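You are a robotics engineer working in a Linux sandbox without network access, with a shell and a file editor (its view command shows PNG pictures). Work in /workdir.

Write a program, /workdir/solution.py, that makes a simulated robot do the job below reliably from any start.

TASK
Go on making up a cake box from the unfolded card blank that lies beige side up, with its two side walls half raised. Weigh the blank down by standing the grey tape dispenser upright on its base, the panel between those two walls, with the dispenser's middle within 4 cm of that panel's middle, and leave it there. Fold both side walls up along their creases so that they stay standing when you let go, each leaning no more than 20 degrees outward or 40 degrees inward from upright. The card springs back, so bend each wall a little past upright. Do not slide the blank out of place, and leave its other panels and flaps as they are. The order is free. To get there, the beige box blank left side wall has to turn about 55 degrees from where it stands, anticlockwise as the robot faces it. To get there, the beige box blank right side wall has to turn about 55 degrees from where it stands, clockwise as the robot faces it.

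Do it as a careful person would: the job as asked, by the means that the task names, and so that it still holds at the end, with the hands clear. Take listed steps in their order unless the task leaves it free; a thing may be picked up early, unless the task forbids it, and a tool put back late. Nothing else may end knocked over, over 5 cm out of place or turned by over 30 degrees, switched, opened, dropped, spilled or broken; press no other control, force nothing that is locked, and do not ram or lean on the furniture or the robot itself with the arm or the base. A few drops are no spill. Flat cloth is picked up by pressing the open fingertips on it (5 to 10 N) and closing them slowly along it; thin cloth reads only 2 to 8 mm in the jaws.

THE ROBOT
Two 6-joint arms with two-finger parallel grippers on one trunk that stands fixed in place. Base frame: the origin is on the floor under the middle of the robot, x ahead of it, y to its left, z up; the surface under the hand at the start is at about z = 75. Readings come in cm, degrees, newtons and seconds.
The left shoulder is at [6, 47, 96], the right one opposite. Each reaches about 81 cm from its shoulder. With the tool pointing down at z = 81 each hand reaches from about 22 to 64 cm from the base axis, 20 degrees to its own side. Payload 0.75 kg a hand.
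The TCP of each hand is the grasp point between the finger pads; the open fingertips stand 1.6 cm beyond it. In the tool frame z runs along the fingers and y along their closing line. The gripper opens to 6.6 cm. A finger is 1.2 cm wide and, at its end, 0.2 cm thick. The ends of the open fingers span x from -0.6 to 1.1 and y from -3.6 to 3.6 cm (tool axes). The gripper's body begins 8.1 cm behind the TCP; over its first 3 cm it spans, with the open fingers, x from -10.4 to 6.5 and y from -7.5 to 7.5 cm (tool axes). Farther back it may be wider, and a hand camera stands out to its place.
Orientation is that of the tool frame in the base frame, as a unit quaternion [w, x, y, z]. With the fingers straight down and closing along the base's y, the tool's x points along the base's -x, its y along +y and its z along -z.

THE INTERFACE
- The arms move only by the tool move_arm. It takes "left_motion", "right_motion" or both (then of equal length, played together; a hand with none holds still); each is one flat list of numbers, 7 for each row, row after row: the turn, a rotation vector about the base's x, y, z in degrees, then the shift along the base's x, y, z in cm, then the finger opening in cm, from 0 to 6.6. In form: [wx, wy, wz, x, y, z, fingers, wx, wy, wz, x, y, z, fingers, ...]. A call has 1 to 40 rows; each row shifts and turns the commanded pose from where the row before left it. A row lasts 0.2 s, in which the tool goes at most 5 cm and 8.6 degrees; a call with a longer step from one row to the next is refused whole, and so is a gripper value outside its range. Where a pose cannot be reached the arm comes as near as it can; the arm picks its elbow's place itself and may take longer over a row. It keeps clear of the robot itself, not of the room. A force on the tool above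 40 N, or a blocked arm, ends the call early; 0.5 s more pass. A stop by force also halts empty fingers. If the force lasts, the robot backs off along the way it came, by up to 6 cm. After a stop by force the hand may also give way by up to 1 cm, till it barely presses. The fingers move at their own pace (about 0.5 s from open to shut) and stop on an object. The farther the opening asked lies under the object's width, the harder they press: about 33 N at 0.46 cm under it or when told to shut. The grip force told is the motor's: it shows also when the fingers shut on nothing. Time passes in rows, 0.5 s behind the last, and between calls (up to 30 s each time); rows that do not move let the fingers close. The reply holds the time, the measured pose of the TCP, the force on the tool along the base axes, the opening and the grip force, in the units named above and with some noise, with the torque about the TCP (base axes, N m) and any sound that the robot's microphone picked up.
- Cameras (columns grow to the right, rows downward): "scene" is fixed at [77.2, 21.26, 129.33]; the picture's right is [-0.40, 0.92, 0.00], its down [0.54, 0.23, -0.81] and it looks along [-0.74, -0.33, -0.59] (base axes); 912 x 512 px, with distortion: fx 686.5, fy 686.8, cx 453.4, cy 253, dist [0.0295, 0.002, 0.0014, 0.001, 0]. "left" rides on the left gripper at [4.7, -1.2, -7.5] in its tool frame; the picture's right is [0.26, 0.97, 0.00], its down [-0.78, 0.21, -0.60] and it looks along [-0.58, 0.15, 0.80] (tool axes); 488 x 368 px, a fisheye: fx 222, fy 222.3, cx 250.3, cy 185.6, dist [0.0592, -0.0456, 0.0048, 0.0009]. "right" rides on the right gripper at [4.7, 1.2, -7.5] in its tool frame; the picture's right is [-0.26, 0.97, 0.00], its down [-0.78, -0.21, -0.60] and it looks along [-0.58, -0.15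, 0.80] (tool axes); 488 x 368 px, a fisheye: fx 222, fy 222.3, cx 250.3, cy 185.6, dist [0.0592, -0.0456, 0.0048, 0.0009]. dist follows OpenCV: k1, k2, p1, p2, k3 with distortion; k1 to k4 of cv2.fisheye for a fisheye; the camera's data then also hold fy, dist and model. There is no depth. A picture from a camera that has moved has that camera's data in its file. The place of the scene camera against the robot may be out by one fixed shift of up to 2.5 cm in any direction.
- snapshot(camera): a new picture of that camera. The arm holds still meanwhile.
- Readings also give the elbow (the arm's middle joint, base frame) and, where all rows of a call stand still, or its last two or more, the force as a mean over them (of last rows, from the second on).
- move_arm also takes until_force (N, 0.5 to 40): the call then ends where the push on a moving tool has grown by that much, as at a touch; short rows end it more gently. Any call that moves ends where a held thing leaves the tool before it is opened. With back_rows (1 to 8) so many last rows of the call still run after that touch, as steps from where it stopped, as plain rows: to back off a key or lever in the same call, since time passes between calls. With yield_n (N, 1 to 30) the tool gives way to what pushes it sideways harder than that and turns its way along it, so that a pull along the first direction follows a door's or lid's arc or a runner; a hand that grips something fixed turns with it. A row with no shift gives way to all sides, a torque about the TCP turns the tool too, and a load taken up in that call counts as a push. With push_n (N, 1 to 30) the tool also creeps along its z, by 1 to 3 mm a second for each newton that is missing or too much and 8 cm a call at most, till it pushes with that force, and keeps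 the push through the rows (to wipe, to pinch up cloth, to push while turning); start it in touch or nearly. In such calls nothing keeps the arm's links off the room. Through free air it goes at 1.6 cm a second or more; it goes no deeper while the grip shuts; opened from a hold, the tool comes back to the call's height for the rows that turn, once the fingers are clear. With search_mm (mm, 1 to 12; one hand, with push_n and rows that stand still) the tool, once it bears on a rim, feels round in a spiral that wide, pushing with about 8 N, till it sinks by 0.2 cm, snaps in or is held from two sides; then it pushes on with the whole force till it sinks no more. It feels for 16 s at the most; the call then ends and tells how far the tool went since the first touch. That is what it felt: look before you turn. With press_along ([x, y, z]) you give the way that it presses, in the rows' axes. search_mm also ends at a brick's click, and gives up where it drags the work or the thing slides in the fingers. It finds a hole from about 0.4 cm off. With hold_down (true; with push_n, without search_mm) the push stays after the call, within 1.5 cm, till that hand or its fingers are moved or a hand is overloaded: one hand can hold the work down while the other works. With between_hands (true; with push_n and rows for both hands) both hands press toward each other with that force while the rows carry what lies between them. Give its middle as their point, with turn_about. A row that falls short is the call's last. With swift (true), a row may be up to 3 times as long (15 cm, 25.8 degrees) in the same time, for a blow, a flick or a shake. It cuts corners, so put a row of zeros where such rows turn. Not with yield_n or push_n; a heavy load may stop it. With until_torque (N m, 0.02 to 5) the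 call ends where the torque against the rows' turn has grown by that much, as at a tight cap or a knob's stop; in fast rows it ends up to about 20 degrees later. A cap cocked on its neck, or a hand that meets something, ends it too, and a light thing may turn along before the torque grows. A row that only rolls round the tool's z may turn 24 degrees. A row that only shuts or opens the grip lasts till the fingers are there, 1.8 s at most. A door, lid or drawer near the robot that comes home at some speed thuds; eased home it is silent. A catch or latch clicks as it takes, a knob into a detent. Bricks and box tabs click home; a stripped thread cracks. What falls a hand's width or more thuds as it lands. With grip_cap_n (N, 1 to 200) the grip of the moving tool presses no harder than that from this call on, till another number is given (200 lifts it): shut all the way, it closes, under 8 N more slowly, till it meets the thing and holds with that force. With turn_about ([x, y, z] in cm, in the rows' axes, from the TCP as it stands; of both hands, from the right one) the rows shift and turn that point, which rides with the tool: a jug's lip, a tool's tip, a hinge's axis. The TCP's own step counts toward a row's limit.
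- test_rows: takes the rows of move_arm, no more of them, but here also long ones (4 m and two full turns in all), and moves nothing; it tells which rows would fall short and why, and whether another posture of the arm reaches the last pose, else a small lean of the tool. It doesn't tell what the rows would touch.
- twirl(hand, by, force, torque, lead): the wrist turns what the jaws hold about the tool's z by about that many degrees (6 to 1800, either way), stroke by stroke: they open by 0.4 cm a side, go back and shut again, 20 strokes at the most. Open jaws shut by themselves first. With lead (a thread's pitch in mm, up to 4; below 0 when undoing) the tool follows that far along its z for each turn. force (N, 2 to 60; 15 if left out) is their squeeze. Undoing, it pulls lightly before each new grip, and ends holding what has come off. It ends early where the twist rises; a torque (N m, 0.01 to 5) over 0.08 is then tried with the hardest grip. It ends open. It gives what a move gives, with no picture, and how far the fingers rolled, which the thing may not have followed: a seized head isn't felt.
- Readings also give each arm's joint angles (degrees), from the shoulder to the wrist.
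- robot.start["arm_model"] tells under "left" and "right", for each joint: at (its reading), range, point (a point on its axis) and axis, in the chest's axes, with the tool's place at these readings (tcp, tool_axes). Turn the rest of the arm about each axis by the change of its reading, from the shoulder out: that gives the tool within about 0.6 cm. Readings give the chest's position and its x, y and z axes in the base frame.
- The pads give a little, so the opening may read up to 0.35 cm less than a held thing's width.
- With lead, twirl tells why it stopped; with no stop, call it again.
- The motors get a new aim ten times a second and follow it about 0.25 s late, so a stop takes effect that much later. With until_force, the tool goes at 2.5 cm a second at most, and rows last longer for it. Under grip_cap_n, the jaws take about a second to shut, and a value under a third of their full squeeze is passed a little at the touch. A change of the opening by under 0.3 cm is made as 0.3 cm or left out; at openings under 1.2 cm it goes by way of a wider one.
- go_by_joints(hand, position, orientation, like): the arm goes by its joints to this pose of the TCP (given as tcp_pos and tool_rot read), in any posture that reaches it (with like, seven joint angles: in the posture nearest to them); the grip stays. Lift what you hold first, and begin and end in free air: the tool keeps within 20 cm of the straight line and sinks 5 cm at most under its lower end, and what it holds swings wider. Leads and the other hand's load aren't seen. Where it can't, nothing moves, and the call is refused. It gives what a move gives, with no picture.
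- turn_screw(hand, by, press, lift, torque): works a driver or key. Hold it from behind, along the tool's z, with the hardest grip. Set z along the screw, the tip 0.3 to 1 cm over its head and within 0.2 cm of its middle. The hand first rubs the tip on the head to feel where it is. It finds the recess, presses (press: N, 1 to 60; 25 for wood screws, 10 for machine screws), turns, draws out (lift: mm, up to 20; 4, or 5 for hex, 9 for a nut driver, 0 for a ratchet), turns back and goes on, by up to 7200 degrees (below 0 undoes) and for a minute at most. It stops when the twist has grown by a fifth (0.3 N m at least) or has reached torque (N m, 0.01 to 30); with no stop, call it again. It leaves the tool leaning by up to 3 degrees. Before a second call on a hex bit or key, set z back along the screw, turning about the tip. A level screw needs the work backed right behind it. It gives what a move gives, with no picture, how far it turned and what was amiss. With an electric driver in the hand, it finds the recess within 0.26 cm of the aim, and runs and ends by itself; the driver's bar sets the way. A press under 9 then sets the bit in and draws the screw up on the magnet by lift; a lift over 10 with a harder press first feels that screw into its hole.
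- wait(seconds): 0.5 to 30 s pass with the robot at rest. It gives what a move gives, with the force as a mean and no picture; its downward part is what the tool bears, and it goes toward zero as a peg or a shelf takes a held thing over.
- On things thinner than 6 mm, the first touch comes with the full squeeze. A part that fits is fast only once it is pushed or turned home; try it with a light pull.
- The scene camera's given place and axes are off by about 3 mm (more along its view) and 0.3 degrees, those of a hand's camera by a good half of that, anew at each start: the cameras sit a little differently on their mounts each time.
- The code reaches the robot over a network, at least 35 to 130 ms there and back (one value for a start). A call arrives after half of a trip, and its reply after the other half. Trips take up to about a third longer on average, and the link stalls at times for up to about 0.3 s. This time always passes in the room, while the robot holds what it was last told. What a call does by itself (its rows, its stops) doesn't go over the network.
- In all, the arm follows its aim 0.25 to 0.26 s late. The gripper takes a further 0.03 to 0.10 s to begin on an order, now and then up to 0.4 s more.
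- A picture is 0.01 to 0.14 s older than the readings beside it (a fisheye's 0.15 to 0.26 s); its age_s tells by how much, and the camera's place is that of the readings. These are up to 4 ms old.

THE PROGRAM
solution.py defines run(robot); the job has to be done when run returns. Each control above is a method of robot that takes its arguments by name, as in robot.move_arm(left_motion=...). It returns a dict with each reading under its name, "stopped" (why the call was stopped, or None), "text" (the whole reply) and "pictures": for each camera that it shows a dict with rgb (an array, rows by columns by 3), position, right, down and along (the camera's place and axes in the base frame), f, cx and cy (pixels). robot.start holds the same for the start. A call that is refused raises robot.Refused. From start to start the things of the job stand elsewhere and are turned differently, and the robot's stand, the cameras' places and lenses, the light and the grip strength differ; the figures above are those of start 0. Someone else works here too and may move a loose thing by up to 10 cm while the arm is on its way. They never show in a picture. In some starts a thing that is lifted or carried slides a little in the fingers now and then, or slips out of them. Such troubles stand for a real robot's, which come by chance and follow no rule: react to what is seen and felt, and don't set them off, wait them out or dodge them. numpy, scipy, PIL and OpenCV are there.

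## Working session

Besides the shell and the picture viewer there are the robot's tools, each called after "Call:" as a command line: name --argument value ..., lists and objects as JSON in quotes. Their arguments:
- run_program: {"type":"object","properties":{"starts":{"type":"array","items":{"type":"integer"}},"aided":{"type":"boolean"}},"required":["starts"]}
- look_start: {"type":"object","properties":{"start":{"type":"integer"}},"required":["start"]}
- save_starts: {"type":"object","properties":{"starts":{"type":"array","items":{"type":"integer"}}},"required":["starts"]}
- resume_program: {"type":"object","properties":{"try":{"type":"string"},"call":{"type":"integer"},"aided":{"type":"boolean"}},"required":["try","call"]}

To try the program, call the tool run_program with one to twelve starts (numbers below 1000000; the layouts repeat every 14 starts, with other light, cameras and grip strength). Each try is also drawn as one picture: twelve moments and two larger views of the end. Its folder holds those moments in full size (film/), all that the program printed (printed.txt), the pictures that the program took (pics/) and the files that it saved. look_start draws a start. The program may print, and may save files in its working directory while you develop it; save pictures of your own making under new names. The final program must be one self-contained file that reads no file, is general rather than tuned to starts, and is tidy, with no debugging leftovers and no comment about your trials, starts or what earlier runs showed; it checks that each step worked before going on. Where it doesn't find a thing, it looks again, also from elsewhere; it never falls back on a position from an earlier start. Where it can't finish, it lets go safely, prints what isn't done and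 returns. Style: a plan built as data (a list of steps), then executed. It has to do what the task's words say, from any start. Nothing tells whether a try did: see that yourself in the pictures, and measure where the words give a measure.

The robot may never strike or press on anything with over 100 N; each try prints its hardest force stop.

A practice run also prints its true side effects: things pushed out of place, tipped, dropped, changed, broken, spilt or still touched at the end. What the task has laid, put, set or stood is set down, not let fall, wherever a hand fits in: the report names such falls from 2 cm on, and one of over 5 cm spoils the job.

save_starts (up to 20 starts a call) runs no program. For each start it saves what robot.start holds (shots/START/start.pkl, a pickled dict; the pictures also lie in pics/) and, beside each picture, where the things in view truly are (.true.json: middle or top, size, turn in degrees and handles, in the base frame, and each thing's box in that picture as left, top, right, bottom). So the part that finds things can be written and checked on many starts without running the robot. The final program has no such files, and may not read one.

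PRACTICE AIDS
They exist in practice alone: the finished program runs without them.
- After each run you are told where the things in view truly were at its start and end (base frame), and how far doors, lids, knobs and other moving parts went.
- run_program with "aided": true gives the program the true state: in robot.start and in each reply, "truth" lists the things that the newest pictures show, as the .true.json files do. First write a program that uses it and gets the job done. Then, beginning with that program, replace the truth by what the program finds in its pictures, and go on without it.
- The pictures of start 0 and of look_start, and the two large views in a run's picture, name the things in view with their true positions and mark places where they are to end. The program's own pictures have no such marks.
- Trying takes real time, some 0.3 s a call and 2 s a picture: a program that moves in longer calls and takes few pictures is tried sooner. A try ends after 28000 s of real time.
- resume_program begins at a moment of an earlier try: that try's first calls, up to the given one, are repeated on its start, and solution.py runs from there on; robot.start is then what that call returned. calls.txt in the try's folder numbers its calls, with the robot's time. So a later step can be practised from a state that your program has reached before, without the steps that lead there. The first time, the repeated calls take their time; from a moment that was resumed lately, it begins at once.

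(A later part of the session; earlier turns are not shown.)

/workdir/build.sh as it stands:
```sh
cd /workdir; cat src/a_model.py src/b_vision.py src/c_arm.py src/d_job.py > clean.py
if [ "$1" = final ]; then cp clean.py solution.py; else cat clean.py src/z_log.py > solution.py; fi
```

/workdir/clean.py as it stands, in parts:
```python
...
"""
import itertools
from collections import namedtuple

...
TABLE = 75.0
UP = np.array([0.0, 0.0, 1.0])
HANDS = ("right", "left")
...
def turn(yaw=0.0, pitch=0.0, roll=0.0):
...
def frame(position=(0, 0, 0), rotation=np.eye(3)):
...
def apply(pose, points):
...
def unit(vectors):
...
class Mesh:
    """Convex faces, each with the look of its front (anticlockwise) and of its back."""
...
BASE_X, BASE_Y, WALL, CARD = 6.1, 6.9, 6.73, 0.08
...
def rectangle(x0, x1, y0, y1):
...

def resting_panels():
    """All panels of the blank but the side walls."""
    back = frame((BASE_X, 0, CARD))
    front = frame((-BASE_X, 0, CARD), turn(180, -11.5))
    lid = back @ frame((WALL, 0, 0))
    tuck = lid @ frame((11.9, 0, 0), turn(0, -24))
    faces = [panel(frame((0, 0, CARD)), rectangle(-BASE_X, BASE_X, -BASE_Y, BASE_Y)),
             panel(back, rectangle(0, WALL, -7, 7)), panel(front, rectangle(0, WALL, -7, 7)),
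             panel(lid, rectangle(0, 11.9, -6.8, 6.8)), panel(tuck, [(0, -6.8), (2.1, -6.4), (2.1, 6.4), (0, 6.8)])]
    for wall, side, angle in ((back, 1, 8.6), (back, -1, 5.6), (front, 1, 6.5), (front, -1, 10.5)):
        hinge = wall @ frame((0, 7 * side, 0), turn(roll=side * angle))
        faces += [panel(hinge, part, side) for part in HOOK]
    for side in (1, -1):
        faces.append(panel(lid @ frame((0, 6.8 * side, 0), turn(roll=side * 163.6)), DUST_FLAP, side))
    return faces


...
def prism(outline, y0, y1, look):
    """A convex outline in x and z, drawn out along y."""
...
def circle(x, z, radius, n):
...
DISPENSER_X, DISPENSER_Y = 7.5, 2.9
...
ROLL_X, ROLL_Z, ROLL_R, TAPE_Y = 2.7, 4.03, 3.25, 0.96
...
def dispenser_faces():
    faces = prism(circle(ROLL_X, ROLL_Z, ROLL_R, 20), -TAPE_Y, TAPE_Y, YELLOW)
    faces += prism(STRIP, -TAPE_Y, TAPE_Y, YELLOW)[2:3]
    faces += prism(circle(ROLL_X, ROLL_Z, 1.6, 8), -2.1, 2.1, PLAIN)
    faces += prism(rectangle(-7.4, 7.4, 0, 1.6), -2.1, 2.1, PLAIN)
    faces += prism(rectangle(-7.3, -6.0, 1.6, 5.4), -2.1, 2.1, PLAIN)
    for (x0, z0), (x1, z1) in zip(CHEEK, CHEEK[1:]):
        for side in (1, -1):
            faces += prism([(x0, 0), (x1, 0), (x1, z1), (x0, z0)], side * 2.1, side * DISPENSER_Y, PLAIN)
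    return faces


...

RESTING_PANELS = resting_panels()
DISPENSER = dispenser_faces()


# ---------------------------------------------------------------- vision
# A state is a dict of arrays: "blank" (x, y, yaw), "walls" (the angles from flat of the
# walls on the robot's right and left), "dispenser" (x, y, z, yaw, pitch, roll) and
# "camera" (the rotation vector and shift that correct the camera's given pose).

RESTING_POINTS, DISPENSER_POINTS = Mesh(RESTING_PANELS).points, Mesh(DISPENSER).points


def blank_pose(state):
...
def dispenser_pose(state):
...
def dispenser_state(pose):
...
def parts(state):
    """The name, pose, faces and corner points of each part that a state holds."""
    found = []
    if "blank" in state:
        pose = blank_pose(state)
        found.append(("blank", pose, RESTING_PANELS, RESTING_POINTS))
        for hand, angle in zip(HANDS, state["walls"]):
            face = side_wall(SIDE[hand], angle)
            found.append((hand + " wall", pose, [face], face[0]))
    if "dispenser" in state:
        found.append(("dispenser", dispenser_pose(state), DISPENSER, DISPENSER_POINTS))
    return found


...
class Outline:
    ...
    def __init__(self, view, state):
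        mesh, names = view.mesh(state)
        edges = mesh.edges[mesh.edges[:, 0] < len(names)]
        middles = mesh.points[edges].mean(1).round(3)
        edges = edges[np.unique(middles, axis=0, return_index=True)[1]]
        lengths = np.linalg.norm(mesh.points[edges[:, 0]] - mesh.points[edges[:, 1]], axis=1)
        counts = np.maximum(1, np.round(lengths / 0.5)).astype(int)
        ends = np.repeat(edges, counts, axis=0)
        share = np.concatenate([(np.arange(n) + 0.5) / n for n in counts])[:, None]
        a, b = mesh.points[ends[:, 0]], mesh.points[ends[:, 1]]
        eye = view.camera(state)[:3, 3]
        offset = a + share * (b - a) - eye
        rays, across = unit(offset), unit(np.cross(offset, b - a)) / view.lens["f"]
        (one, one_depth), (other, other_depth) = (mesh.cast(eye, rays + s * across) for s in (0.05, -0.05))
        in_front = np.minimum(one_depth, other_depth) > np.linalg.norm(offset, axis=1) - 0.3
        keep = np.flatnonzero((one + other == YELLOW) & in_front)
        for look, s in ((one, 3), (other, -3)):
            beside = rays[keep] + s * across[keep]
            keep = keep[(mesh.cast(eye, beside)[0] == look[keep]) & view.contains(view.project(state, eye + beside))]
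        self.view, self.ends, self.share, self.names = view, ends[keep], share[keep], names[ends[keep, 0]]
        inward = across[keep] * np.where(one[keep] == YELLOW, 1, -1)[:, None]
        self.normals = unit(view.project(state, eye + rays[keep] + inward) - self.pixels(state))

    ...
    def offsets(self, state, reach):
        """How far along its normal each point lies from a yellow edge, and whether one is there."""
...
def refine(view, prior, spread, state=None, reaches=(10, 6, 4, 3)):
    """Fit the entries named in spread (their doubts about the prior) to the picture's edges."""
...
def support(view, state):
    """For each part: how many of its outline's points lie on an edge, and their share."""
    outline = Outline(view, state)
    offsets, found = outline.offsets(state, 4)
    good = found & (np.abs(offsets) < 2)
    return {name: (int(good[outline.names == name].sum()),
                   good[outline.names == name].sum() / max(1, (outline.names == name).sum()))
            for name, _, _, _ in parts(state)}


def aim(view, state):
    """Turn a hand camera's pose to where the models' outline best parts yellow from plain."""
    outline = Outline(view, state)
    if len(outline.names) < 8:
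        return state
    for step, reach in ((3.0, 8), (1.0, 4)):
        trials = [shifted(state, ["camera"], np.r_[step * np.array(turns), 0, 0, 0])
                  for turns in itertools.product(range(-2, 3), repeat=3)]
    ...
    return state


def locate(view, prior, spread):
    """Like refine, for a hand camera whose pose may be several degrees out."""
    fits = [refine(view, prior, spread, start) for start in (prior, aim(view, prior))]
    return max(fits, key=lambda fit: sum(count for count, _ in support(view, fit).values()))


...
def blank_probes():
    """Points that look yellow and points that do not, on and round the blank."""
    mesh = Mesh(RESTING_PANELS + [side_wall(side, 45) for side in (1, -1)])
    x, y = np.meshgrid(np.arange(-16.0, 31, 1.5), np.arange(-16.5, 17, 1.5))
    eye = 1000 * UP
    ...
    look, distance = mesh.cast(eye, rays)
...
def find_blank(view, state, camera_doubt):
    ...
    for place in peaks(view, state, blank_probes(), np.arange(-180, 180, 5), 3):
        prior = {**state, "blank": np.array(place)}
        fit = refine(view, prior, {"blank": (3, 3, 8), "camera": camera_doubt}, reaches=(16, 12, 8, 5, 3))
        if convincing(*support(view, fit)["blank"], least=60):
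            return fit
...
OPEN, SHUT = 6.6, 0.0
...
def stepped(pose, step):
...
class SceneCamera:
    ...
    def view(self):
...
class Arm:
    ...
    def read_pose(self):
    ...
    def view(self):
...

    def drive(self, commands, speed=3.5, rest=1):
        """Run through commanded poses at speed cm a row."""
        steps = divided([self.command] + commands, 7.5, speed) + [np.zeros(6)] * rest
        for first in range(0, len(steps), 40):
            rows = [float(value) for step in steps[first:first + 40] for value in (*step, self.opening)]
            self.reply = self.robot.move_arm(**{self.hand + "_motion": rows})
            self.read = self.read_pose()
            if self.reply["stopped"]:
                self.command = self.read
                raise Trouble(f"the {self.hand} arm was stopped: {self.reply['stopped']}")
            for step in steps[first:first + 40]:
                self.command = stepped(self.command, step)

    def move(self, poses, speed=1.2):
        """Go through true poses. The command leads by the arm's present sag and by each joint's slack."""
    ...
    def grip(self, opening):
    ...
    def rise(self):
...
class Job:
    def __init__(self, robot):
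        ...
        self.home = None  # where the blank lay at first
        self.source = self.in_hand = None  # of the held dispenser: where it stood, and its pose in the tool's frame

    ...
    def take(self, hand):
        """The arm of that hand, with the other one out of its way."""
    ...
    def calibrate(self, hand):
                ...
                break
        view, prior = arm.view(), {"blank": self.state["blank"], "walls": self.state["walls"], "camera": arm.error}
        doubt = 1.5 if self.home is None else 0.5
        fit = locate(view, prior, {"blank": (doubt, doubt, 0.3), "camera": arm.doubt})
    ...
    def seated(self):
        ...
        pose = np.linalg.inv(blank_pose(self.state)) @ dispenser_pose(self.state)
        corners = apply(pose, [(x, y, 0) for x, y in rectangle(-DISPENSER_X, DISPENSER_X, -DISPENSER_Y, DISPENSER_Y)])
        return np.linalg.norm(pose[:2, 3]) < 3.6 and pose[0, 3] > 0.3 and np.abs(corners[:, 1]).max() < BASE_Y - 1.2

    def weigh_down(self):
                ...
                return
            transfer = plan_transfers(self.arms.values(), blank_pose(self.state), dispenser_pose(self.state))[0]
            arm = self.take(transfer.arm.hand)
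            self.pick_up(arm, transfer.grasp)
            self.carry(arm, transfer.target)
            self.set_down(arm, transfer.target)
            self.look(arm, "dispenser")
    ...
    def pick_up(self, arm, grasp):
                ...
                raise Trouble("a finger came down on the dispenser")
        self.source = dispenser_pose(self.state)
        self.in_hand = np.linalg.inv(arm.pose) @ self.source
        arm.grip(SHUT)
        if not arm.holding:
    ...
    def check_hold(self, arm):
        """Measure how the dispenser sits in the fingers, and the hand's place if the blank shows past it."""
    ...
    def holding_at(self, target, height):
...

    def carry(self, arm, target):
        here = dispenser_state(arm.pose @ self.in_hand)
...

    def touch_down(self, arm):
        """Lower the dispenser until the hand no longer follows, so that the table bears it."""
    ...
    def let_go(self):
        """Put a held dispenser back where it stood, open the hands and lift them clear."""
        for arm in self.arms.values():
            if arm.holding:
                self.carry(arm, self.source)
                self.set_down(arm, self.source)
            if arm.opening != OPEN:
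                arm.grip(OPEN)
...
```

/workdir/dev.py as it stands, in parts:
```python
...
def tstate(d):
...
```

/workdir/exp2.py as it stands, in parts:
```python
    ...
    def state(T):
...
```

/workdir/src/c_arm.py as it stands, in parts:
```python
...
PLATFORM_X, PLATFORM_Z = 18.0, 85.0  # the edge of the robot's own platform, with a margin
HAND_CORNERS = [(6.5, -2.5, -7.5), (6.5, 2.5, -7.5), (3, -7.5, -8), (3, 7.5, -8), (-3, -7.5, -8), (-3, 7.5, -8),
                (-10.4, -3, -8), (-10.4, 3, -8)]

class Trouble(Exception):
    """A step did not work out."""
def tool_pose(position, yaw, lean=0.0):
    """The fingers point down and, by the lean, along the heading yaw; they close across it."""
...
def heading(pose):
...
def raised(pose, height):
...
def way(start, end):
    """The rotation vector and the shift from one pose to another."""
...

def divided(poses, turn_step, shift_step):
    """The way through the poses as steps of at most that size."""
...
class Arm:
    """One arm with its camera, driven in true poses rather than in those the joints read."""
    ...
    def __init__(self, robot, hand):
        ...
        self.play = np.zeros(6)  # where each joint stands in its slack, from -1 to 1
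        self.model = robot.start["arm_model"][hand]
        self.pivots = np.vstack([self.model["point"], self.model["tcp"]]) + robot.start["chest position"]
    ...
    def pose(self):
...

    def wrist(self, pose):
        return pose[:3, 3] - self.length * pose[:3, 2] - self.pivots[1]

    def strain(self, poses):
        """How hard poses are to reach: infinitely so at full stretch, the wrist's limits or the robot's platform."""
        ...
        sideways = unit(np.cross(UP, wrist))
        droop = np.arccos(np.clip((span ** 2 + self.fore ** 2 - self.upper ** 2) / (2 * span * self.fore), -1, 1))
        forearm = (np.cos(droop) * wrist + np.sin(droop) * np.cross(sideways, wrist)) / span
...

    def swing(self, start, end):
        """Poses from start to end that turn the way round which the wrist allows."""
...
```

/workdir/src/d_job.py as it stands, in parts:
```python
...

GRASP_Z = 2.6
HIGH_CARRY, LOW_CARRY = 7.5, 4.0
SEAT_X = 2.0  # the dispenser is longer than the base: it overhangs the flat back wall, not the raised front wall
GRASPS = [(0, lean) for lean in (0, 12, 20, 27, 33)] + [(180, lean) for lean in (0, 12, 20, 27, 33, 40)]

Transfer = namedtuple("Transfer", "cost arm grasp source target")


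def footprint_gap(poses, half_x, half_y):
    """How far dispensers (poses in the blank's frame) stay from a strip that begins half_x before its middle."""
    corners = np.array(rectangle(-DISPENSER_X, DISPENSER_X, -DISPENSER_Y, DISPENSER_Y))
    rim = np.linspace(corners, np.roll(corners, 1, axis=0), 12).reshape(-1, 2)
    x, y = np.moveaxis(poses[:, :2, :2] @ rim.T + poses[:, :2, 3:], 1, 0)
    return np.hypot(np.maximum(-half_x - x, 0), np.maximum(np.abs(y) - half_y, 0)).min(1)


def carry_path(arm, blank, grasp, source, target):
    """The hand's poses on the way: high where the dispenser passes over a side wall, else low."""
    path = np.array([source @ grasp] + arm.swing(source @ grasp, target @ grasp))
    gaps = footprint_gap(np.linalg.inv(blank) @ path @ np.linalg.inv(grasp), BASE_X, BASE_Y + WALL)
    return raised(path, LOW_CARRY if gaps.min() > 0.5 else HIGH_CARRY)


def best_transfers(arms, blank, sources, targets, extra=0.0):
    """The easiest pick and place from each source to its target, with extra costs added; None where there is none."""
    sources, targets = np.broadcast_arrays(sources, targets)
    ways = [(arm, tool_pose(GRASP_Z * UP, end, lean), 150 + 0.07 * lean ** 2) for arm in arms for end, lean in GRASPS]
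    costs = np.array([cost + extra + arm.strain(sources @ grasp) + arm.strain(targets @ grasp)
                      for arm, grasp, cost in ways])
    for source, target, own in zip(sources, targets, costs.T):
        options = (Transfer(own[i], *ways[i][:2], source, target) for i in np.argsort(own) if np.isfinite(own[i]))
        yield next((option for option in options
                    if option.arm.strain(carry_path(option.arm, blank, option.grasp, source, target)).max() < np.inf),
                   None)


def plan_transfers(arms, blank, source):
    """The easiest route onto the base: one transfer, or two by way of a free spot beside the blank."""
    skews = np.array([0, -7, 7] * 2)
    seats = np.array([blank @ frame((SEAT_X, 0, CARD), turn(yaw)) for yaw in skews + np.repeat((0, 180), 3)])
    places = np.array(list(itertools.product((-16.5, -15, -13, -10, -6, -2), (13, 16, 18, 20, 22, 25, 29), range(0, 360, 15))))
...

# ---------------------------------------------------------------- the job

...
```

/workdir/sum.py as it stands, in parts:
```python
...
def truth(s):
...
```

View /workdir/v/a.png

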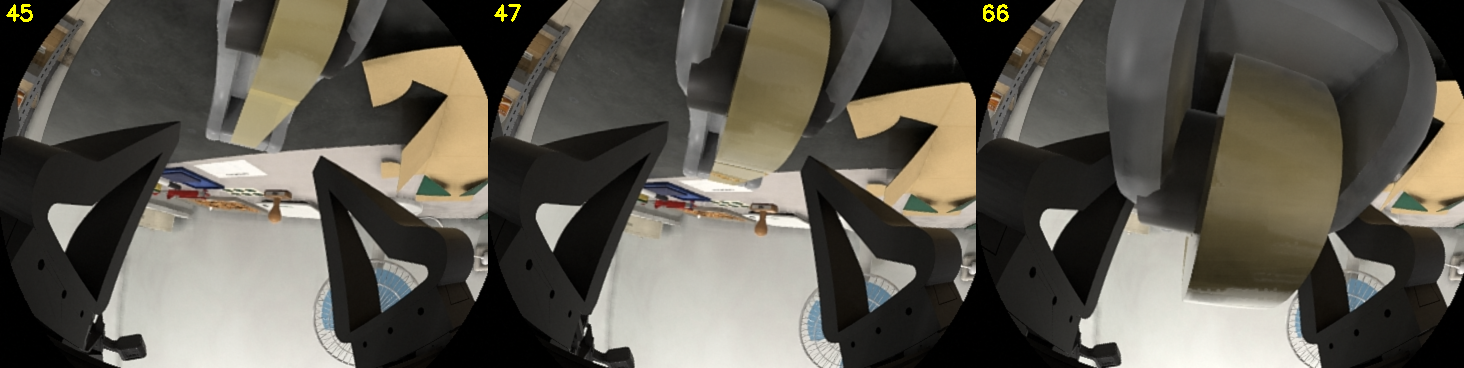

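```bash
cd /workdir && python3 - <<'E'
p='src/c_arm.py'; s=open(p).read()
s=s.replace('''    def swing(self''','''    def lever(self, poses):
        """How far out the weight of the arm and of its load hangs from the shoulder."""
        wrist, tcp = (self.wrist(poses), poses[..., :3, 3] - self.pivots[1])
        out = unit(wrist * (1, 1, 0))
        return ((0.56 * wrist + 0.44 * tcp) * out).sum(-1)

    def carries(self, path):
        """Whether the arm can take the dispenser along a path: far out, its shoulder can hold it but not raise it."""
        wrist = self.wrist(path)
        span = np.linalg.norm(wrist, axis=1)
        elevation = np.degrees(np.arcsin(wrist[:, 2] / span) + corner(self.upper, span, self.fore))
        rising = np.diff(elevation) > 0.3
        return np.isfinite(self.strain(path)).all() and (self.lever(path[:-1])[rising] <= self.lift_lever).all()

    def swing(self''')
s=s.replace("return pose[:3, 3] - self.length * pose[:3, 2] - self.pivots[1]","return poses[..., :3, 3] - self.length * poses[..., :3, 2] - self.pivots[1]").replace("def wrist(self, pose):","def wrist(self, poses):")
s=s.replace("droop = np.arccos(np.clip((span ** 2 + self.fore ** 2 - self.upper ** 2) / (2 * span * self.fore), -1, 1))","droop = corner(self.fore, span, self.upper)")
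s=s.replace('''def divided(''','''def corner(one, other, opposite):
    """The angle between two sides of a triangle, in radians."""
    return np.arccos(np.clip((one ** 2 + other ** 2 - opposite ** 2) / (2 * one * other), -1, 1))


def divided(''')
s=s.replace('''        self.model = robot.start''','''        self.lift_lever = 50.5
        self.model = robot.start''')
s=s.replace('''(-3, 7.5, -8),
                (-10.4, -3, -8), (-10.4, 3, -8)]''','''(-3, 7.5, -8),
                (-10.4, -3, -8), (-10.4, 3, -8), (2, -7, -5), (2, 7, -5)]''')
open(p,'w').write(s)

p='src/d_job.py'; s=open(p).read()
a=s.index('GRASP_Z = 2.6'); b=s.index('# ---------------------------------------------------------------- the job')
s=s[:a]+'''GRASP_Z = 2.6
HIGH_CARRY, LOW_CARRY = 7.0, 3.8
SEAT_X = 2.2  # the dispenser is longer than the base: it overhangs the flat back wall, not the raised front wall
LEANS = (0, 12, 20, 27, 33)
FOOT_CORNERS = np.array(rectangle(-DISPENSER_X, DISPENSER_X, -DISPENSER_Y, DISPENSER_Y))
FOOT_RIM = np.linspace(FOOT_CORNERS, np.roll(FOOT_CORNERS, 1, axis=0), 12).reshape(-1, 2)

# Strips in the blank's frame that run on toward the lid: where they begin in x, and their range in |y|.
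WHOLE_BLANK = (-BASE_X - WALL, 0.0, BASE_Y + WALL)
SIDE_WALLS = (-BASE_X, BASE_Y, BASE_Y + WALL)
WALL_TOPS = (-BASE_X, BASE_Y + 2.5, BASE_Y + 5.0)

Transfer = namedtuple("Transfer", "cost arm grasp target")


def gap(blank, poses, strip):
    """How far the footprints of dispensers stay from a strip of the blank."""
    poses = np.linalg.inv(blank) @ poses
    x, y = np.moveaxis(poses[..., :2, :2] @ FOOT_RIM.T + poses[..., :2, 3:], -2, 0)
    return np.hypot(np.maximum(strip[0] - x, 0), np.abs(y) - np.clip(np.abs(y), *strip[1:])).min(-1)


def carry_path(arm, blank, grasp, source, target):
    """The hand's way: along the table until the shoulder can lift, up as far as need be, and over to the target."""
    start = source @ grasp
    inward = -unit(arm.wrist(start) * (1, 1, 0))
    start = frame(inward * max(0, arm.lever(start) - arm.lift_lever + 0.01)) @ start
    path = np.array([start] + arm.swing(start, target @ grasp))
    clear = gap(blank, path @ np.linalg.inv(grasp), WALL_TOPS).min() > 1.5
    return np.array([start, *raised(path, LOW_CARRY if clear else HIGH_CARRY)])


def best_transfers(arms, blank, sources, targets, extra):
    """The easiest pick and place from each source to its target, where there is one, with extra costs added."""
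    sources, targets = np.broadcast_arrays(sources, targets)
    ways = [(arm, tool_pose(GRASP_Z * UP, end, lean), lean) for arm in arms for end in (0, 180) for lean in LEANS]
    costs = np.array([150 + extra + 0.1 * lean ** 2 + arm.strain(sources @ grasp) + arm.strain(targets @ grasp)
                      + 15 * np.maximum(arm.lever(sources @ grasp) - arm.lift_lever + 2, 0)
                      for arm, grasp, lean in ways])
    for source, target, own in zip(sources, targets, costs.T):
        for index in np.argsort(own)[:np.isfinite(own).sum()]:
            arm, grasp, _ = ways[index]
            path = carry_path(arm, blank, grasp, source, target)
            slide = np.linspace(source, path[0] @ np.linalg.inv(grasp), 6)
            room = np.clip(gap(blank, source, WHOLE_BLANK) - 0.2, 0.1, 1.5)
            if arm.carries(path) and (np.allclose(slide, source, atol=0.8) or gap(blank, slide, WHOLE_BLANK).min() > room):
                yield Transfer(own[index] + 15 * (path[1, 2, 3] - path[0, 2, 3]), arm, grasp, target)
                break


def plan_transfers(arms, blank, source):
    """The easiest route onto the base: one transfer, or two with a stop where no arm spans the whole way."""
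    skews = np.array([0, -7, 7, -14, 14] * 2)
    seats = np.array([blank @ frame((SEAT_X, 0, CARD), turn(yaw)) for yaw in skews + np.repeat((0, 180), 5)])
    side = np.sign((np.linalg.inv(blank) @ source)[1, 3])
    stops = np.array([blank @ frame((x, side * y, 0), turn(yaw)) for x in (-16.5, -15, -13, -10, -6, -3, SEAT_X)
                      for y in (0, 3, 6, 10, 13, 16, 18, 20, 22, 25, 29) for yaw in range(0, 360, 15)])
    stops = stops[gap(blank, stops, SIDE_WALLS) > 1.2]
    toward_edge = np.maximum(-11 - (np.linalg.inv(blank) @ stops)[:, 0, 3], 0)
    drawbacks = 3 * toward_edge ** 2 + 150 * (gap(blank, stops, WHOLE_BLANK) < 1.7)
    best, least = None, np.inf
    for route in [[]] + [[first] for first in best_transfers(arms, blank, source, stops, drawbacks)]:
        spent = sum(transfer.cost for transfer in route)
        for last in best_transfers(arms, blank, route[0].target if route else source, seats, 0.4 * skews ** 2):
            if spent + last.cost < least:
                best, least = route + [last], spent + last.cost
    if best is None:
        raise Trouble("no arm can take the dispenser to the base")
    return best


'''+s[b:]
open(p,'w').write(s)
E
cat > t7.py <<'E'
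from dev import *
import time,types,sys
from multiprocessing import Pool
def desc(p,B,src):
    o=[]
    for x in p:
        path=carry_path(x.arm,B,x.grasp,src,x.target)
        o.append(f"{x.arm.hand[0]} c{x.cost:.0f} L{np.degrees(np.arccos(-x.grasp[2,2])):.0f} e{abs(heading(x.grasp)):.0f} {dispenser_state(np.linalg.inv(B)@x.target)[[0,1,3]].round()} sp {np.linalg.norm(x.arm.wrist(src@x.grasp)):.1f} {np.linalg.norm(x.arm.wrist(x.target@x.grasp)):.1f} lev {x.arm.lever(src@x.grasp):.1f} h{path[1,2,3]-path[0,2,3]:.0f} gap{gap(B,x.target,WHOLE_BLANK):.0f}"); src=x.target
    return ' | '.join(o)
def f(s):
    rb=types.SimpleNamespace(start=start(s)); A=[Arm(rb,h) for h in HANDS]; st=tstate(truth(s)); t=time.time()
    try: p=plan_transfers(A,blank_pose(st),dispenser_pose(st))
    except Trouble: return f'{s} none'
    return f'{s} {st["blank"][:2]} '+desc(p,blank_pose(st),dispenser_pose(st))+f' {time.time()-t:.1f}s'
if __name__=='__main__': print('\n'.join(Pool().map(f,range(14))))
E
OMP_NUM_THREADS=1 python3 t7.py
```

```text
0 [33.4  9.1] r c424 L0 e180 [-13.  -6.  30.] sp 39.4 52.1 lev 39.4 h7 gap0 | l c207 L0 e180 [2. 0. 0.] sp 46.3 48.1 lev 46.2 h4 gap0 4.7s
1 [38.1 18.1] r c255 L0 e0 [-15. -18. 135.] sp 41.8 50.1 lev 41.8 h4 gap2 | l c276 L0 e0 [2. 0. 0.] sp 49.9 44.9 lev 49.9 h7 gap0 10.4s
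2 [38.9  9.3] r c369 L0 e0 [-13. -10.  90.] sp 42.6 50.4 lev 42.6 h4 gap0 | l c285 L12 e180 [  2.   0. 180.] sp 47.9 48.8 lev 49.5 h7 gap0 7.7s
3 [38.1 12.2] r c383 L12 e180 [-13. -10. -60.] sp 44.9 50.3 lev 44.9 h4 gap0 | l c258 L0 e0 [2. 0. 0.] sp 48.7 48.9 lev 48.7 h7 gap0 8.9s
4 [46.8  5.1] r c467 L20 e0 [-13.   0.  75.] sp 47.5 52.4 lev 47.0 h7 gap0 | l c321 L27 e180 [  2.   0. 173.] sp 44.8 53.1 lev 46.9 h4 gap0 9.2s
5 [45.4  3.2] r c684 L33 e0 [ 2.  0. 14.] sp 47.3 56.8 lev 43.2 h7 gap0 10.1s
6 [43.9 16.6] r c256 L0 e0 [-15. -18. -45.] sp 45.6 51.0 lev 45.5 h4 gap2 | l c312 L12 e0 [2. 0. 0.] sp 49.7 47.1 lev 51.3 h7 gap0 13.9s
7 [40.4  3.7] r c521 L33 e0 [ 2.  0. 14.] sp 44.0 54.7 lev 40.4 h7 gap0 9.6s
8 [47.3  4.1] r c461 L20 e0 [-13.   0.  75.] sp 37.7 51.8 lev 40.5 h7 gap0 | l c354 L33 e180 [  2.   0. 173.] sp 44.9 52.9 lev 47.4 h4 gap0 7.2s
9 [41.7 16.5] r c293 L0 e0 [-15. -18. 135.] sp 51.0 50.0 lev 51.0 h4 gap2 | l c300 L12 e180 [  2.   0. 180.] sp 48.9 45.5 lev 50.6 h7 gap0 13.0s
10 [40.5  1.4] r c423 L33 e0 [2. 0. 7.] sp 46.1 53.8 lev 42.4 h7 gap0 10.0s
11 [40.6 12.9] r c384 L12 e0 [-13. -10.  90.] sp 44.6 50.6 lev 44.3 h4 gap0 | l c264 L0 e180 [2. 0. 0.] sp 49.1 50.2 lev 49.1 h7 gap0 11.2s
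12 [41.5  6.5] r c437 L12 e0 [-13.  -3.  30.] sp 35.5 52.0 lev 37.0 h7 gap0 | l c243 L12 e0 [2. 0. 0.] sp 49.3 52.6 lev 49.1 h4 gap0 9.1s
13 [42.7  9.1] r c393 L12 e0 [-13.  -6. 105.] sp 41.9 52.3 lev 42.0 h4 gap0 | l c271 L12 e180 [  2.   0. 180.] sp 45.9 51.4 lev 47.6 h7 gap0 10.2s
```

```bash
cd /workdir && python3 - <<'E'
p='src/a_model.py'; s=open(p).read()
s=s.replace("import itertools\n","import functools\nimport itertools\n")
s=s.replace('''def resting_panels():
    """All panels of the blank but the side walls."""
    back = frame((BASE_X, 0, CARD))
    front = frame((-BASE_X, 0, CARD), turn(180, -11.5))
''','''@functools.lru_cache
def resting_panels(pressed=None):
    """The faces and corner points of all panels but the side walls.

    pressed tells where something holds the springy front wall flat: 0 on the wall itself, else on that side's flap.
    """
    back = frame((BASE_X, 0, CARD))
    front = frame((-BASE_X, 0, CARD), turn(180, -11.5 * (pressed is None)))
''')
s=s.replace("for wall, side, angle in ((back, 1, 8.6), (back, -1, 5.6), (front, 1, 6.5), (front, -1, 10.5)):","for wall, side, angle in ((back, 1, 8.6), (back, -1, 5.6),\n                              (front, 1, 6.5 * (pressed != -1)), (front, -1, 10.5 * (pressed != 1))):")
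s=s.replace('''DUST_FLAP, side))
    return faces
''','''DUST_FLAP, side))
    return faces, Mesh(faces).points
''')
s=s.replace("RESTING_PANELS = resting_panels()\nDISPENSER = dispenser_faces()\n","DISPENSER = dispenser_faces()\nDISPENSER_POINTS = Mesh(DISPENSER).points\n")
s=s.replace("prism(circle(ROLL_X, ROLL_Z, ROLL_R, 20)","prism(circle(ROLL_X, ROLL_Z, ROLL_R, 20)")
open(p,'w').write(s)

p='src/b_vision.py'; s=open(p).read()
s=s.replace('''RESTING_POINTS, DISPENSER_POINTS = Mesh(RESTING_PANELS).points, Mesh(DISPENSER).points

''','')
s=s.replace('''# walls on the robot's right and left), "dispenser" (x, y, z, yaw, pitch, roll) and
# "camera" (the rotation vector and shift that correct the camera's given pose).
''','''# walls on the robot's right and left), "pressed" (see resting_panels), "dispenser" (x, y,
# z, yaw, pitch, roll) and "camera" (the rotation vector and shift that correct its pose).
''').replace("A state is a dict of arrays:","A state is a dict with")
s=s.replace('found.append(("blank", pose, RESTING_PANELS, RESTING_POINTS))','found.append(("blank", pose, *resting_panels(state.get("pressed"))))')
s=s.replace("Mesh(RESTING_PANELS + [","Mesh(resting_panels()[0] + [")
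s=s.replace('''        prior = {**state, "blank": np.array(place)}
        fit = refine(view, prior, {"blank": (3, 3, 8), "camera": camera_doubt}, reaches=(16, 12, 8, 5, 3))
''','''        priors = [{**state, "blank": np.array(place), "pressed": pressed} for pressed in (None, -1, 0, 1)]
        fit = best_fit(view, [refine(view, prior, {"blank": (3, 3, 8), "camera": camera_doubt}, reaches=(16, 12, 8, 5, 3))
                              for prior in priors])
''')
s=s.replace('''    fits = [refine(view, prior, spread, start) for start in (prior, aim(view, prior))]
    return max(fits, key=lambda fit: sum(count for count, _ in support(view, fit).values()))
''','''    return best_fit(view, [refine(view, prior, spread, start) for start in (prior, aim(view, prior))])
''')
s=s.replace('''def aim(view''','''def best_fit(view, states):
    return max(states, key=lambda state: sum(count * share for count, share in support(view, state).values()))


def aim(view''')
s=s.replace('''    offsets, found = outline.offsets(state, 4)
    good = found & (np.abs(offsets) < 2)
''','''    offsets, found = outline.offsets(state, 5)
    good = found & (np.abs(offsets) < np.maximum(2, 0.1 * view.lens["f"] / outline.distances))
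''')
s=s.replace('''        inward = across[keep]''','''        self.distances = np.linalg.norm(offset[keep], axis=1)
        inward = across[keep]''')
open(p,'w').write(s)

p='src/c_arm.py'; s=open(p).read()
a=s.index('    def drive(self'); b=s.index('    def move(self')
s=s[:a]+'''    def drive(self, commands, speed=3.5, rest=1):
        """Run through commanded poses at speed cm a row."""
        steps = divided([self.command] + commands, 7.5, speed) + [np.zeros(6)] * rest
        for first in range(0, len(steps), 40):
            rows = [float(value) for step in steps[first:first + 40] for value in (*step, self.opening)]
            self.reply = self.robot.move_arm(**{self.hand + "_motion": rows})
            self.read = self.read_pose()
            if self.reply["stopped"]:
                self.command, self.play = self.read, np.zeros(6)
                raise Trouble(f"the {self.hand} arm was {self.reply['stopped']}")
            for step in steps[first:first + 40]:
                self.command = stepped(self.command, step)

'''+s[b:]
open(p,'w').write(s)

p='src/d_job.py'; s=open(p).read()
a=s.index('def best_transfers('); b=s.index('# ---------------------------------------------------------------- the job')
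s=s[:a]+'''class Planner:
    """Finds the easiest route onto the base: one transfer, or two with a stop where no arm spans the whole way."""

    def __init__(self, arms, blank):
        self.blank = blank
        self.holds = [(arm, tool_pose(GRASP_Z * UP, end, lean), lean) for arm in arms for end in (0, 180) for lean in LEANS]

    def placing(self, poses):
        """For each hold and each pose, the cost of setting the dispenser down there."""
        return np.array([arm.strain(poses @ grasp) for arm, grasp, _ in self.holds])

    def picking(self, poses):
        return self.placing(poses) + [150 + 0.1 * lean ** 2 + 15 * np.maximum(arm.lever(poses @ grasp) - arm.lift_lever + 2, 0)
                                      for arm, grasp, lean in self.holds]

    def slides(self, source, end):
        """Whether the dispenser can be drawn along the table that far without taking the blank with it."""
        room = np.clip(gap(self.blank, source, WHOLE_BLANK) - 0.2, 0.1, 1.5)
        return (np.linalg.norm(way(source, end)[3:]) < 1.0
                or gap(self.blank, np.linspace(source, end, 6), WHOLE_BLANK).min() > room)

    def transfer(self, source, targets, drawbacks):
        """The easiest pick and place to one of the targets, or None."""
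        costs = self.picking(source[None]) + self.placing(targets) + drawbacks
        for hold, index in sorted(np.argwhere(np.isfinite(costs)), key=lambda pair: costs[tuple(pair)]):
            arm, grasp, _ = self.holds[hold]
            path = carry_path(arm, self.blank, grasp, source, targets[index])
            if arm.carries(path) and self.slides(source, path[0] @ np.linalg.inv(grasp)):
                return Transfer(costs[hold, index] + 15 * (path[1, 2, 3] - path[0, 2, 3]), arm, grasp, targets[index])
        return None

    def stops(self, source):
        """Places to set the dispenser down on the way, and their drawbacks: near the table's edge, or on the card."""
        side = np.sign((np.linalg.inv(self.blank) @ source)[1, 3])
        places = np.array(list(itertools.product((-15, -13, -10, -6, -3), (0, 3, 6, 10, 13, 16, 18, 20, 22, 25, 29),
                                                 range(0, 360, 15))))
        poses = np.array([self.blank @ frame((x, side * y, 0), turn(yaw)) for x, y, yaw in places])
        drawbacks = 3 * np.maximum(-11 - places[:, 0], 0) ** 2 + 150 * (gap(self.blank, poses, WHOLE_BLANK) < 1.7)
        free = gap(self.blank, poses, SIDE_WALLS) > 1.2
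        return poses[free], drawbacks[free]

    def route(self, source):
        skews = np.array([0, -7, 7, -14, 14] * 2)
        seats = np.array([self.blank @ frame((SEAT_X, 0, CARD), turn(yaw)) for yaw in skews + np.repeat((0, 180), 5)])
        askew = 0.4 * skews ** 2
        stops, drawbacks = self.stops(source)
        bounds = ((self.picking(source[None]) + self.placing(stops)).min(0) + drawbacks + 30 * LOW_CARRY
                  + (self.picking(stops) + (self.placing(seats) + askew).min(1, keepdims=True)).min(0))
        best = [self.transfer(source, seats, askew)]
        least = best[0].cost if best[0] else np.inf
        for index in np.argsort(bounds):
            if bounds[index] >= least:
                break
            route = [self.transfer(source, stops[[index]], drawbacks[index]), self.transfer(stops[index], seats, askew)]
            if all(route) and route[0].cost + route[1].cost < least:
                best, least = route, route[0].cost + route[1].cost
        if not all(best):
            raise Trouble("no arm can take the dispenser to the base")
        return best


'''+s[b:]
s=s.replace('''def gap(blank, poses, strip):
    """How far the footprints of dispensers stay from a strip of the blank."""
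    poses = np.linalg.inv(blank) @ poses
    x, y = np.moveaxis(poses[..., :2, :2] @ FOOT_RIM.T + poses[..., :2, 3:], -2, 0)
''','''def footprint(blank, poses):
    """The x and y, in the blank's frame, of points round the foot of dispensers."""
    poses = np.linalg.inv(blank) @ poses
    return np.moveaxis(poses[..., :2, :2] @ FOOT_RIM.T + poses[..., :2, 3:], -2, 0)


def pressed_by(blank, pose):
    """Where a standing dispenser holds the front wall flat, as resting_panels takes it."""
    x, y = footprint(blank, pose)
    y = y[(np.abs(x + BASE_X + WALL / 2) < WALL / 2 - 0.2) & (np.abs(y) < BASE_Y + WALL)]
    return int(np.sign(y[np.abs(y) > BASE_Y + 0.5].sum())) if len(y) else None


def gap(blank, poses, strip):
    """How far dispensers stay from a strip of the blank."""
    x, y = footprint(blank, poses)
''')
s=s.replace("plan_transfers(self.arms.values(), blank_pose(self.state), dispenser_pose(self.state))[0]","Planner(self.arms.values(), blank_pose(self.state)).route(dispenser_pose(self.state))[0]")
a=s.index('    def carry(self'); b=s.index('    def touch_down(')
s=s[:a]+'''    def held_over(self, arm):
        """The pose that the held dispenser would stand in if it were lowered straight down."""
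        x, y, _, yaw, _, _ = dispenser_state(arm.pose @ self.in_hand)
        return frame((x, y, TABLE), turn(yaw))

    def path_to(self, arm, target):
        return carry_path(arm, blank_pose(self.state), np.linalg.inv(self.in_hand), self.held_over(arm), target)

    def lift(self, arm, target):
        start = self.path_to(arm, target)[0]
        if np.linalg.norm(way(arm.pose, start)[3:5]) > 1.0:
            arm.move([start])
        for _ in range(3):
            arm.move([raised(start, 2.5)], speed=0.8)
            if arm.pose[2, 3] > start[2, 3] + 1.9:
                self.state["pressed"] = None
                return
        arm.lift_lever = min(arm.lift_lever, arm.lever(start)) - 2.0
        raise Trouble(f"the {arm.hand} arm cannot lift the dispenser so far out")

    def carry(self, arm, target):
        for pose in self.path_to(arm, target)[1:]:
            if not arm.holding:
                raise Trouble("the dispenser has left the fingers")
            arm.move([pose])

    def set_down(self, arm, target):
        for height in (3.0, 1.0):
            self.check_hold(arm)
            if self.state["dispenser"][2] > TABLE + height:
                arm.move([self.holding_at(target, height)])
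        self.touch_down(arm)
        standing = raised(self.held_over(arm), target[2, 3] - TABLE)
        self.state.update(dispenser=dispenser_state(standing), pressed=pressed_by(blank_pose(self.state), standing))
        arm.grip(OPEN)
        arm.move([raised(arm.pose, 3.5)], speed=0.8)
        arm.rise()

'''+s[b:]
s=s.replace('''            self.carry(arm, transfer.target)
''','''            self.lift(arm, transfer.target)
            self.carry(arm, transfer.target)
''')
s=s.replace('''            arm = self.take(transfer.arm.hand)
''','''            arm, self.target = self.take(transfer.arm.hand), transfer.target
''')
s=s.replace('''        self.source = dispenser_pose(self.state)
        self.in_hand = np.linalg.inv(arm.pose) @ self.source
''','''        self.in_hand = np.linalg.inv(arm.pose) @ dispenser_pose(self.state)
''')
s=s.replace("self.source = self.in_hand = None  # of the held dispenser: where it stood,","self.target = self.in_hand = None  # of the held dispenser: where it is bound,")
s=s.replace('''        """Put a held dispenser back where it stood, open the hands and lift them clear."""
        for arm in self.arms.values():
            if arm.holding:
                self.carry(arm, self.source)
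                self.set_down(arm, self.source)
''','''        """Set a held dispenser down clear of the side walls, open the hands and lift them away."""
        for arm in self.arms.values():
            if arm.holding:
                if gap(blank_pose(self.state), self.held_over(arm), SIDE_WALLS) < 0.5:
                    self.carry(arm, self.target)
                self.set_down(arm, self.held_over(arm))
''')
s=s.replace('''        view, prior = arm.view(), {"blank": self.state["blank"], "walls": self.state["walls"], "camera": arm.error}
''','''        view, prior = arm.view(), {**self.state, "camera": arm.error}
        del prior["dispenser"]
''')
s=s.replace('''        corners = apply(pose, [(x, y, 0) for x, y in rectangle(-DISPENSER_X, DISPENSER_X, -DISPENSER_Y, DISPENSER_Y)])
        return np.linalg.norm(pose[:2, 3]) < 3.6 and pose[0, 3] > 0.3 and np.abs(corners[:, 1]).max() < BASE_Y - 1.2
''','''        x, y = footprint(np.eye(4), pose)
        return np.linalg.norm(pose[:2, 3]) < 3.6 and x.min() > -BASE_X - 0.6 and np.abs(y).max() < BASE_Y - 1.0
''')
open(p,'w').write(s)
E
sed -i 's/plan_transfers(A,blank_pose(st),dispenser_pose(st))/Planner(A,blank_pose(st)).route(dispenser_pose(st))/' t7.py; OMP_NUM_THREADS=1 python3 t7.py | awk '{print $1,$NF}' | tr '\n' ' '; sh build.sh; python3 -m pyflakes clean.py 2>/dev/null; cat t5.py
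```

```text
0 0.1s 1 0.4s 2 0.6s 3 0.3s 4 1.1s 5 0.0s 6 0.3s 7 0.0s 8 0.6s 9 0.5s 10 0.0s 11 0.9s 12 1.0s 13 0.8s import dev
from dev import *
import time
from scipy.optimize import minimize
for s in range(40):
    r=start(s); v=View(r['pictures']['scene']); tr=tstate(truth(s)); t=time.time()
    f=find_blank(v,dict(walls=np.array([45.,45]),camera=np.zeros(6)),[.3,.3,.3,.01,.01,1.5])
    if f is None: print(s,'NO BLANK'); continue
    g=find_dispenser(v,f); sh=f['blank']-tr['blank']
    fs=[finger_shift(View(r['pictures'][h]),toolpose(r,h)) for h in HANDS]
    if g is None: print(s,'NO DISP'); continue
    e=g['dispenser']-tr['dispenser']
    print(s,sh,e[:2]-sh[:2],wrap(e[3]).round(1),np.array(support(v,g)['dispenser']),round(cutter_contrast(v,g),2),*fs,round(time.time()-t,1))
```

Call:
run_program --starts '[3,8]' --aided true

```text
start 3: the program ran to its end; ended at 124 s after 71 calls; force stops 0; side effects: none; picture: runs/010_start3/film.png
truly, at the start (base frame, cm): tape dispenser middle [36.5, -13.6, 78.6], turned -50.0 degrees; beige box blank middle [38.1, 12.2, 75.0], turned 90.0 degrees; beige box blank left side wall middle [38.1, 2.9, 77.4], turned to 44.9 degrees (shut 90.0, open 0.0); beige box blank right side wall middle [38.1, 21.5, 77.4], turned to 44.9 degrees (shut 90.0, open 0.0); beige box blank left front hook flap middle [28.2, 1.8, 76.2], turned to 6.5 degrees (shut 90.0, open 0.0); beige box blank right front hook flap middle [28.3, 22.6, 76.4], turned to 10.5 degrees (shut 90.0, open 0.0); beige box blank front wall middle [28.7, 12.2, 75.7], turned to 11.5 degrees (shut 90.0, open 0.0); beige box blank right back hook flap middle [48.1, 22.6, 75.6], turned to 8.6 degrees (shut 90.0, open 0.0); beige box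 blank left back hook flap middle [48.1, 1.8, 75.4], turned to 5.6 degrees (shut 90.0, open 0.0); beige box blank back wall middle [47.6, 12.2, 75.0], turned to -0.0 degrees (shut 90.0, open 0.0); top green box blank tuck flap middle [54.8, 41.3, 75.8], turned to -0.1 degrees (shut 90.0, open 0.0); beige box blank right dust flap middle [56.9, 16.9, 75.7], turned to 163.6 degrees (shut 90.0, open 0.0); green box blank tuck flap middle [54.5, 41.9, 75.4], turned to 0.0 degrees (shut 90.0, open 0.0); green box blank tuck flap middle [55.1, 42.6, 75.6], turned to -0.0 degrees (shut 90.0, open 0.0); green box blank tuck flap middle [55.2, 44.6, 75.2], turned to 0.0 degrees (shut 90.0, open 0.0); top green box blank left dust flap middle [62.0, 32.5, 75.8], turned to 0.0 degrees (shut 90.0, open 0.0)
truly, at the end (base frame, cm): tape dispenser middle [26.0, -5.3, 78.7], turned -55.0 degrees; beige box blank middle [37.8, 6.2, 75.2], turned 96.0 degrees; beige box blank left side wall middle [38.6, -3.1, 77.6], turned to 44.5 degrees (shut 90.0, open 0.0); beige box blank right side wall middle [36.7, 15.4, 77.6], turned to 44.9 degrees (shut 90.0, open 0.0); top green box blank left dust flap middle [62.0, 32.5, 75.8], turned to 0.0 degrees (shut 90.0, open 0.0); green box blank left dust flap middle [62.0, 32.5, 75.7], turned to 0.0 degrees (shut 90.0, open 0.0); green box blank left dust flap middle [61.7, 33.3, 75.3], turned to 0.0 degrees (shut 90.0, open 0.0); top green box blank left back hook flap middle [70.8, 31.1, 75.8], turned to -0.0 degrees (shut 90.0, open 0.0); green box blank left back hook flap middle [70.8, 31.1, 75.7], turned to -0.0 degrees (shut 90.0, open 0.0); green box blank left back hook flap middle [70.7, 32.0, 75.6], turned to -0.0 degrees (shut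 90.0, open 0.0); green box blank left back hook flap middle [70.5, 31.9, 75.4], turned to -0.0 degrees (shut 90.0, open 0.0); green box blank left back hook flap middle [70.7, 32.0, 75.5], turned to -0.0 degrees (shut 90.0, open 0.0); green box blank left back hook flap middle [70.5, 33.4, 75.2], turned to -0.0 degrees (shut 90.0, open 0.0); top green box blank lid middle [61.8, 41.4, 75.8], turned to 0.0 degrees (shut 90.0, open 0.0); top green box blank back wall middle [71.2, 41.6, 75.8], turned to -0.0 degrees (shut 90.0, open 0.0); top green box blank tuck flap middle [54.8, 41.3, 75.8], turned to -0.1 degrees (shut 90.0, open 0.0)
truly, parts that move: beige box blank left side wall turns from 90 (shut) to 0 (open) degrees: 44.9 at the start, 44.5 to 44.9 on the way, 44.5 at the end; beige box blank right side wall turns from 90 (shut) to 0 (open) degrees: 44.9 at the start, 44.7 to 44.9 on the way, 44.9 at the end; beige box blank left front hook flap turns from 90 (shut) to 0 (open) degrees: 6.5 at the start, -0.6 to 6.5 on the way, 0 at the end; beige box blank right front hook flap turns from 90 (shut) to 0 (open) degrees: 10.5 at the start, 10.5 to 10.8 on the way, 10.7 at the end; beige box blank front wall turns from 90 (shut) to 0 (open) degrees: 11.5 at the start, 1.5 to 11.5 on the way, 1.7 at the end; beige box blank right back hook flap turns from 90 (shut) to 0 (open) degrees: 8.6 at the start, 8.6 to 8.7 on the way, 8.7 at the end; beige box blank left back hook flap turns from 90 (shut) to 0 (open) degrees: 5.6 at the start, 5.6 to 5.7 on the way, 5.7 at the end; beige box blank back wall turns from 90 (shut) to 0 (open) degrees: -0 at the start, -2.6 to -0 on the way, -2.6 at the end
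stand the dispenser on the base: the dispenser is not where it was seen
stand the dispenser on the base: the dispenser is not where it was seen
stand the dispenser on the base: the dispenser is not where it was seen
stand the dispenser on the base: the dispenser is not where it was seen
stand the dispenser on the base: the dispenser is not where it was seen
stand the dispenser on the base: the dispenser is not where it was seen
stand the dispenser on the base: the dispenser is not where it was seen
stand the dispenser on the base: the dispenser is not where it was seen
Not done: stand the dispenser on the base; fold up the side wall on the robot's right; fold up the side wall on the robot's left; check the result with the hands clear

start 8: the program ran to its end; ended at 195 s after 103 calls; force stops 0; side effects: none; picture: runs/010_start8/film.png
truly, at the start (base frame, cm): tape dispenser middle [42.4, -21.9, 78.6], turned 51.0 degrees; beige box blank middle [47.3, 4.1, 75.0], turned 90.0 degrees; beige box blank left side wall middle [47.3, -5.2, 77.4], turned to 44.9 degrees (shut 90.0, open 0.0); beige box blank right side wall middle [47.3, 13.4, 77.4], turned to 44.9 degrees (shut 90.0, open 0.0); beige box blank right front hook flap middle [37.5, 14.5, 76.4], turned to 10.5 degrees (shut 90.0, open 0.0); beige box blank front wall middle [37.9, 4.1, 75.7], turned to 11.5 degrees (shut 90.0, open 0.0); beige box blank right back hook flap middle [57.3, 14.5, 75.6], turned to 8.6 degrees (shut 90.0, open 0.0); beige box blank left front hook flap middle [37.4, -6.3, 76.2], turned to 6.5 degrees (shut 90.0, open 0.0); beige box blank back wall middle [56.7, 4.1, 75.0], turned to -0.0 degrees (shut 90.0, open 0.0); top green box blank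 tuck flap middle [59.8, 31.3, 75.8], turned to -0.1 degrees (shut 90.0, open 0.0); green box blank tuck flap middle [59.5, 31.9, 75.4], turned to 0.0 degrees (shut 90.0, open 0.0); green box blank tuck flap middle [60.1, 32.6, 75.6], turned to -0.0 degrees (shut 90.0, open 0.0); beige box blank right dust flap middle [66.1, 8.7, 75.7], turned to 163.6 degrees (shut 90.0, open 0.0); beige box blank left back hook flap middle [57.3, -6.3, 75.4], turned to 5.6 degrees (shut 90.0, open 0.0); green box blank tuck flap middle [60.2, 34.6, 75.2], turned to 0.0 degrees (shut 90.0, open 0.0); top green box blank left dust flap middle [67.0, 22.5, 75.8], turned to 0.0 degrees (shut 90.0, open 0.0)
truly, at the end (base frame, cm): tape dispenser middle [49.1, 3.7, 78.7], turned 169.0 degrees; beige box blank middle [47.2, 4.0, 75.0], turned 87.0 degrees; beige box blank left side wall middle [46.9, -2.6, 78.4], turned to 94.5 degrees (shut 90.0, open 0.0); beige box blank right side wall middle [47.5, 10.6, 78.4], turned to 95.9 degrees (shut 90.0, open 0.0); beige box blank left front hook flap middle [36.8, -5.9, 76.2], turned to 6.7 degrees (shut 90.0, open 0.0); beige box blank front wall middle [37.8, 4.5, 75.7], turned to 11.2 degrees (shut 90.0, open 0.0); beige box blank right front hook flap middle [37.8, 14.9, 76.4], turned to 10.7 degrees (shut 90.0, open 0.0); beige box blank left back hook flap middle [56.7, -6.8, 75.4], turned to 5.7 degrees (shut 90.0, open 0.0); beige box blank back wall middle [56.6, 3.6, 75.0], turned to 0.0 degrees (shut 90.0, open 0.0); green box blank tuck flap middle [60.2, 34.6, 75.2], turned to 0.0 degrees (shut 90.0, open 0.0); green box blank tuck flap middle [59.5, 31.9, 75.4], turned to 0.0 degrees (shut 90.0, open 0.0); green box blank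 tuck flap middle [60.1, 32.6, 75.6], turned to -0.0 degrees (shut 90.0, open 0.0); green box blank tuck flap middle [59.6, 32.1, 75.3], turned to 0.0 degrees (shut 90.0, open 0.0); top green box blank tuck flap middle [59.8, 31.3, 75.8], turned to -0.1 degrees (shut 90.0, open 0.0); green box blank tuck flap middle [59.8, 31.3, 75.7], turned to -0.1 degrees (shut 90.0, open 0.0); beige box blank right back hook flap middle [57.7, 14.0, 75.6], turned to 8.7 degrees (shut 90.0, open 0.0)
truly, parts that move: beige box blank left side wall turns from 90 (shut) to 0 (open) degrees: 44.9 at the start, 44.6 to 110.9 on the way, 94.5 at the end; beige box blank right side wall turns from 90 (shut) to 0 (open) degrees: 44.9 at the start, 44.6 to 112.6 on the way, 95.9 at the end; beige box blank right front hook flap turns from 90 (shut) to 0 (open) degrees: 10.5 at the start, 0.4 to 10.7 on the way, 10.7 at the end; beige box blank front wall turns from 90 (shut) to 0 (open) degrees: 11.5 at the start, 1.6 to 11.5 on the way, 11.2 at the end; beige box blank right back hook flap turns from 90 (shut) to 0 (open) degrees: 8.6 at the start, 8.6 to 8.7 on the way, 8.7 at the end; beige box blank left front hook flap turns from 90 (shut) to 0 (open) degrees: 6.5 at the start, 0.1 to 6.7 on the way, 6.7 at the end; beige box blank back wall turns from 90 (shut) to 0 (open) degrees: -0 at the start, -2.6 to -0 on the way, 0 at the end; top green box blank tuck flap turns from 90 (shut) to 0 (open) degrees: -0.1 at the start, -0.1 to -0.1 on the way, -0.1 at the end
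check the result with the hands clear: the dispenser does not stand in the middle of the base
Not done: check the result with the hands clear
```

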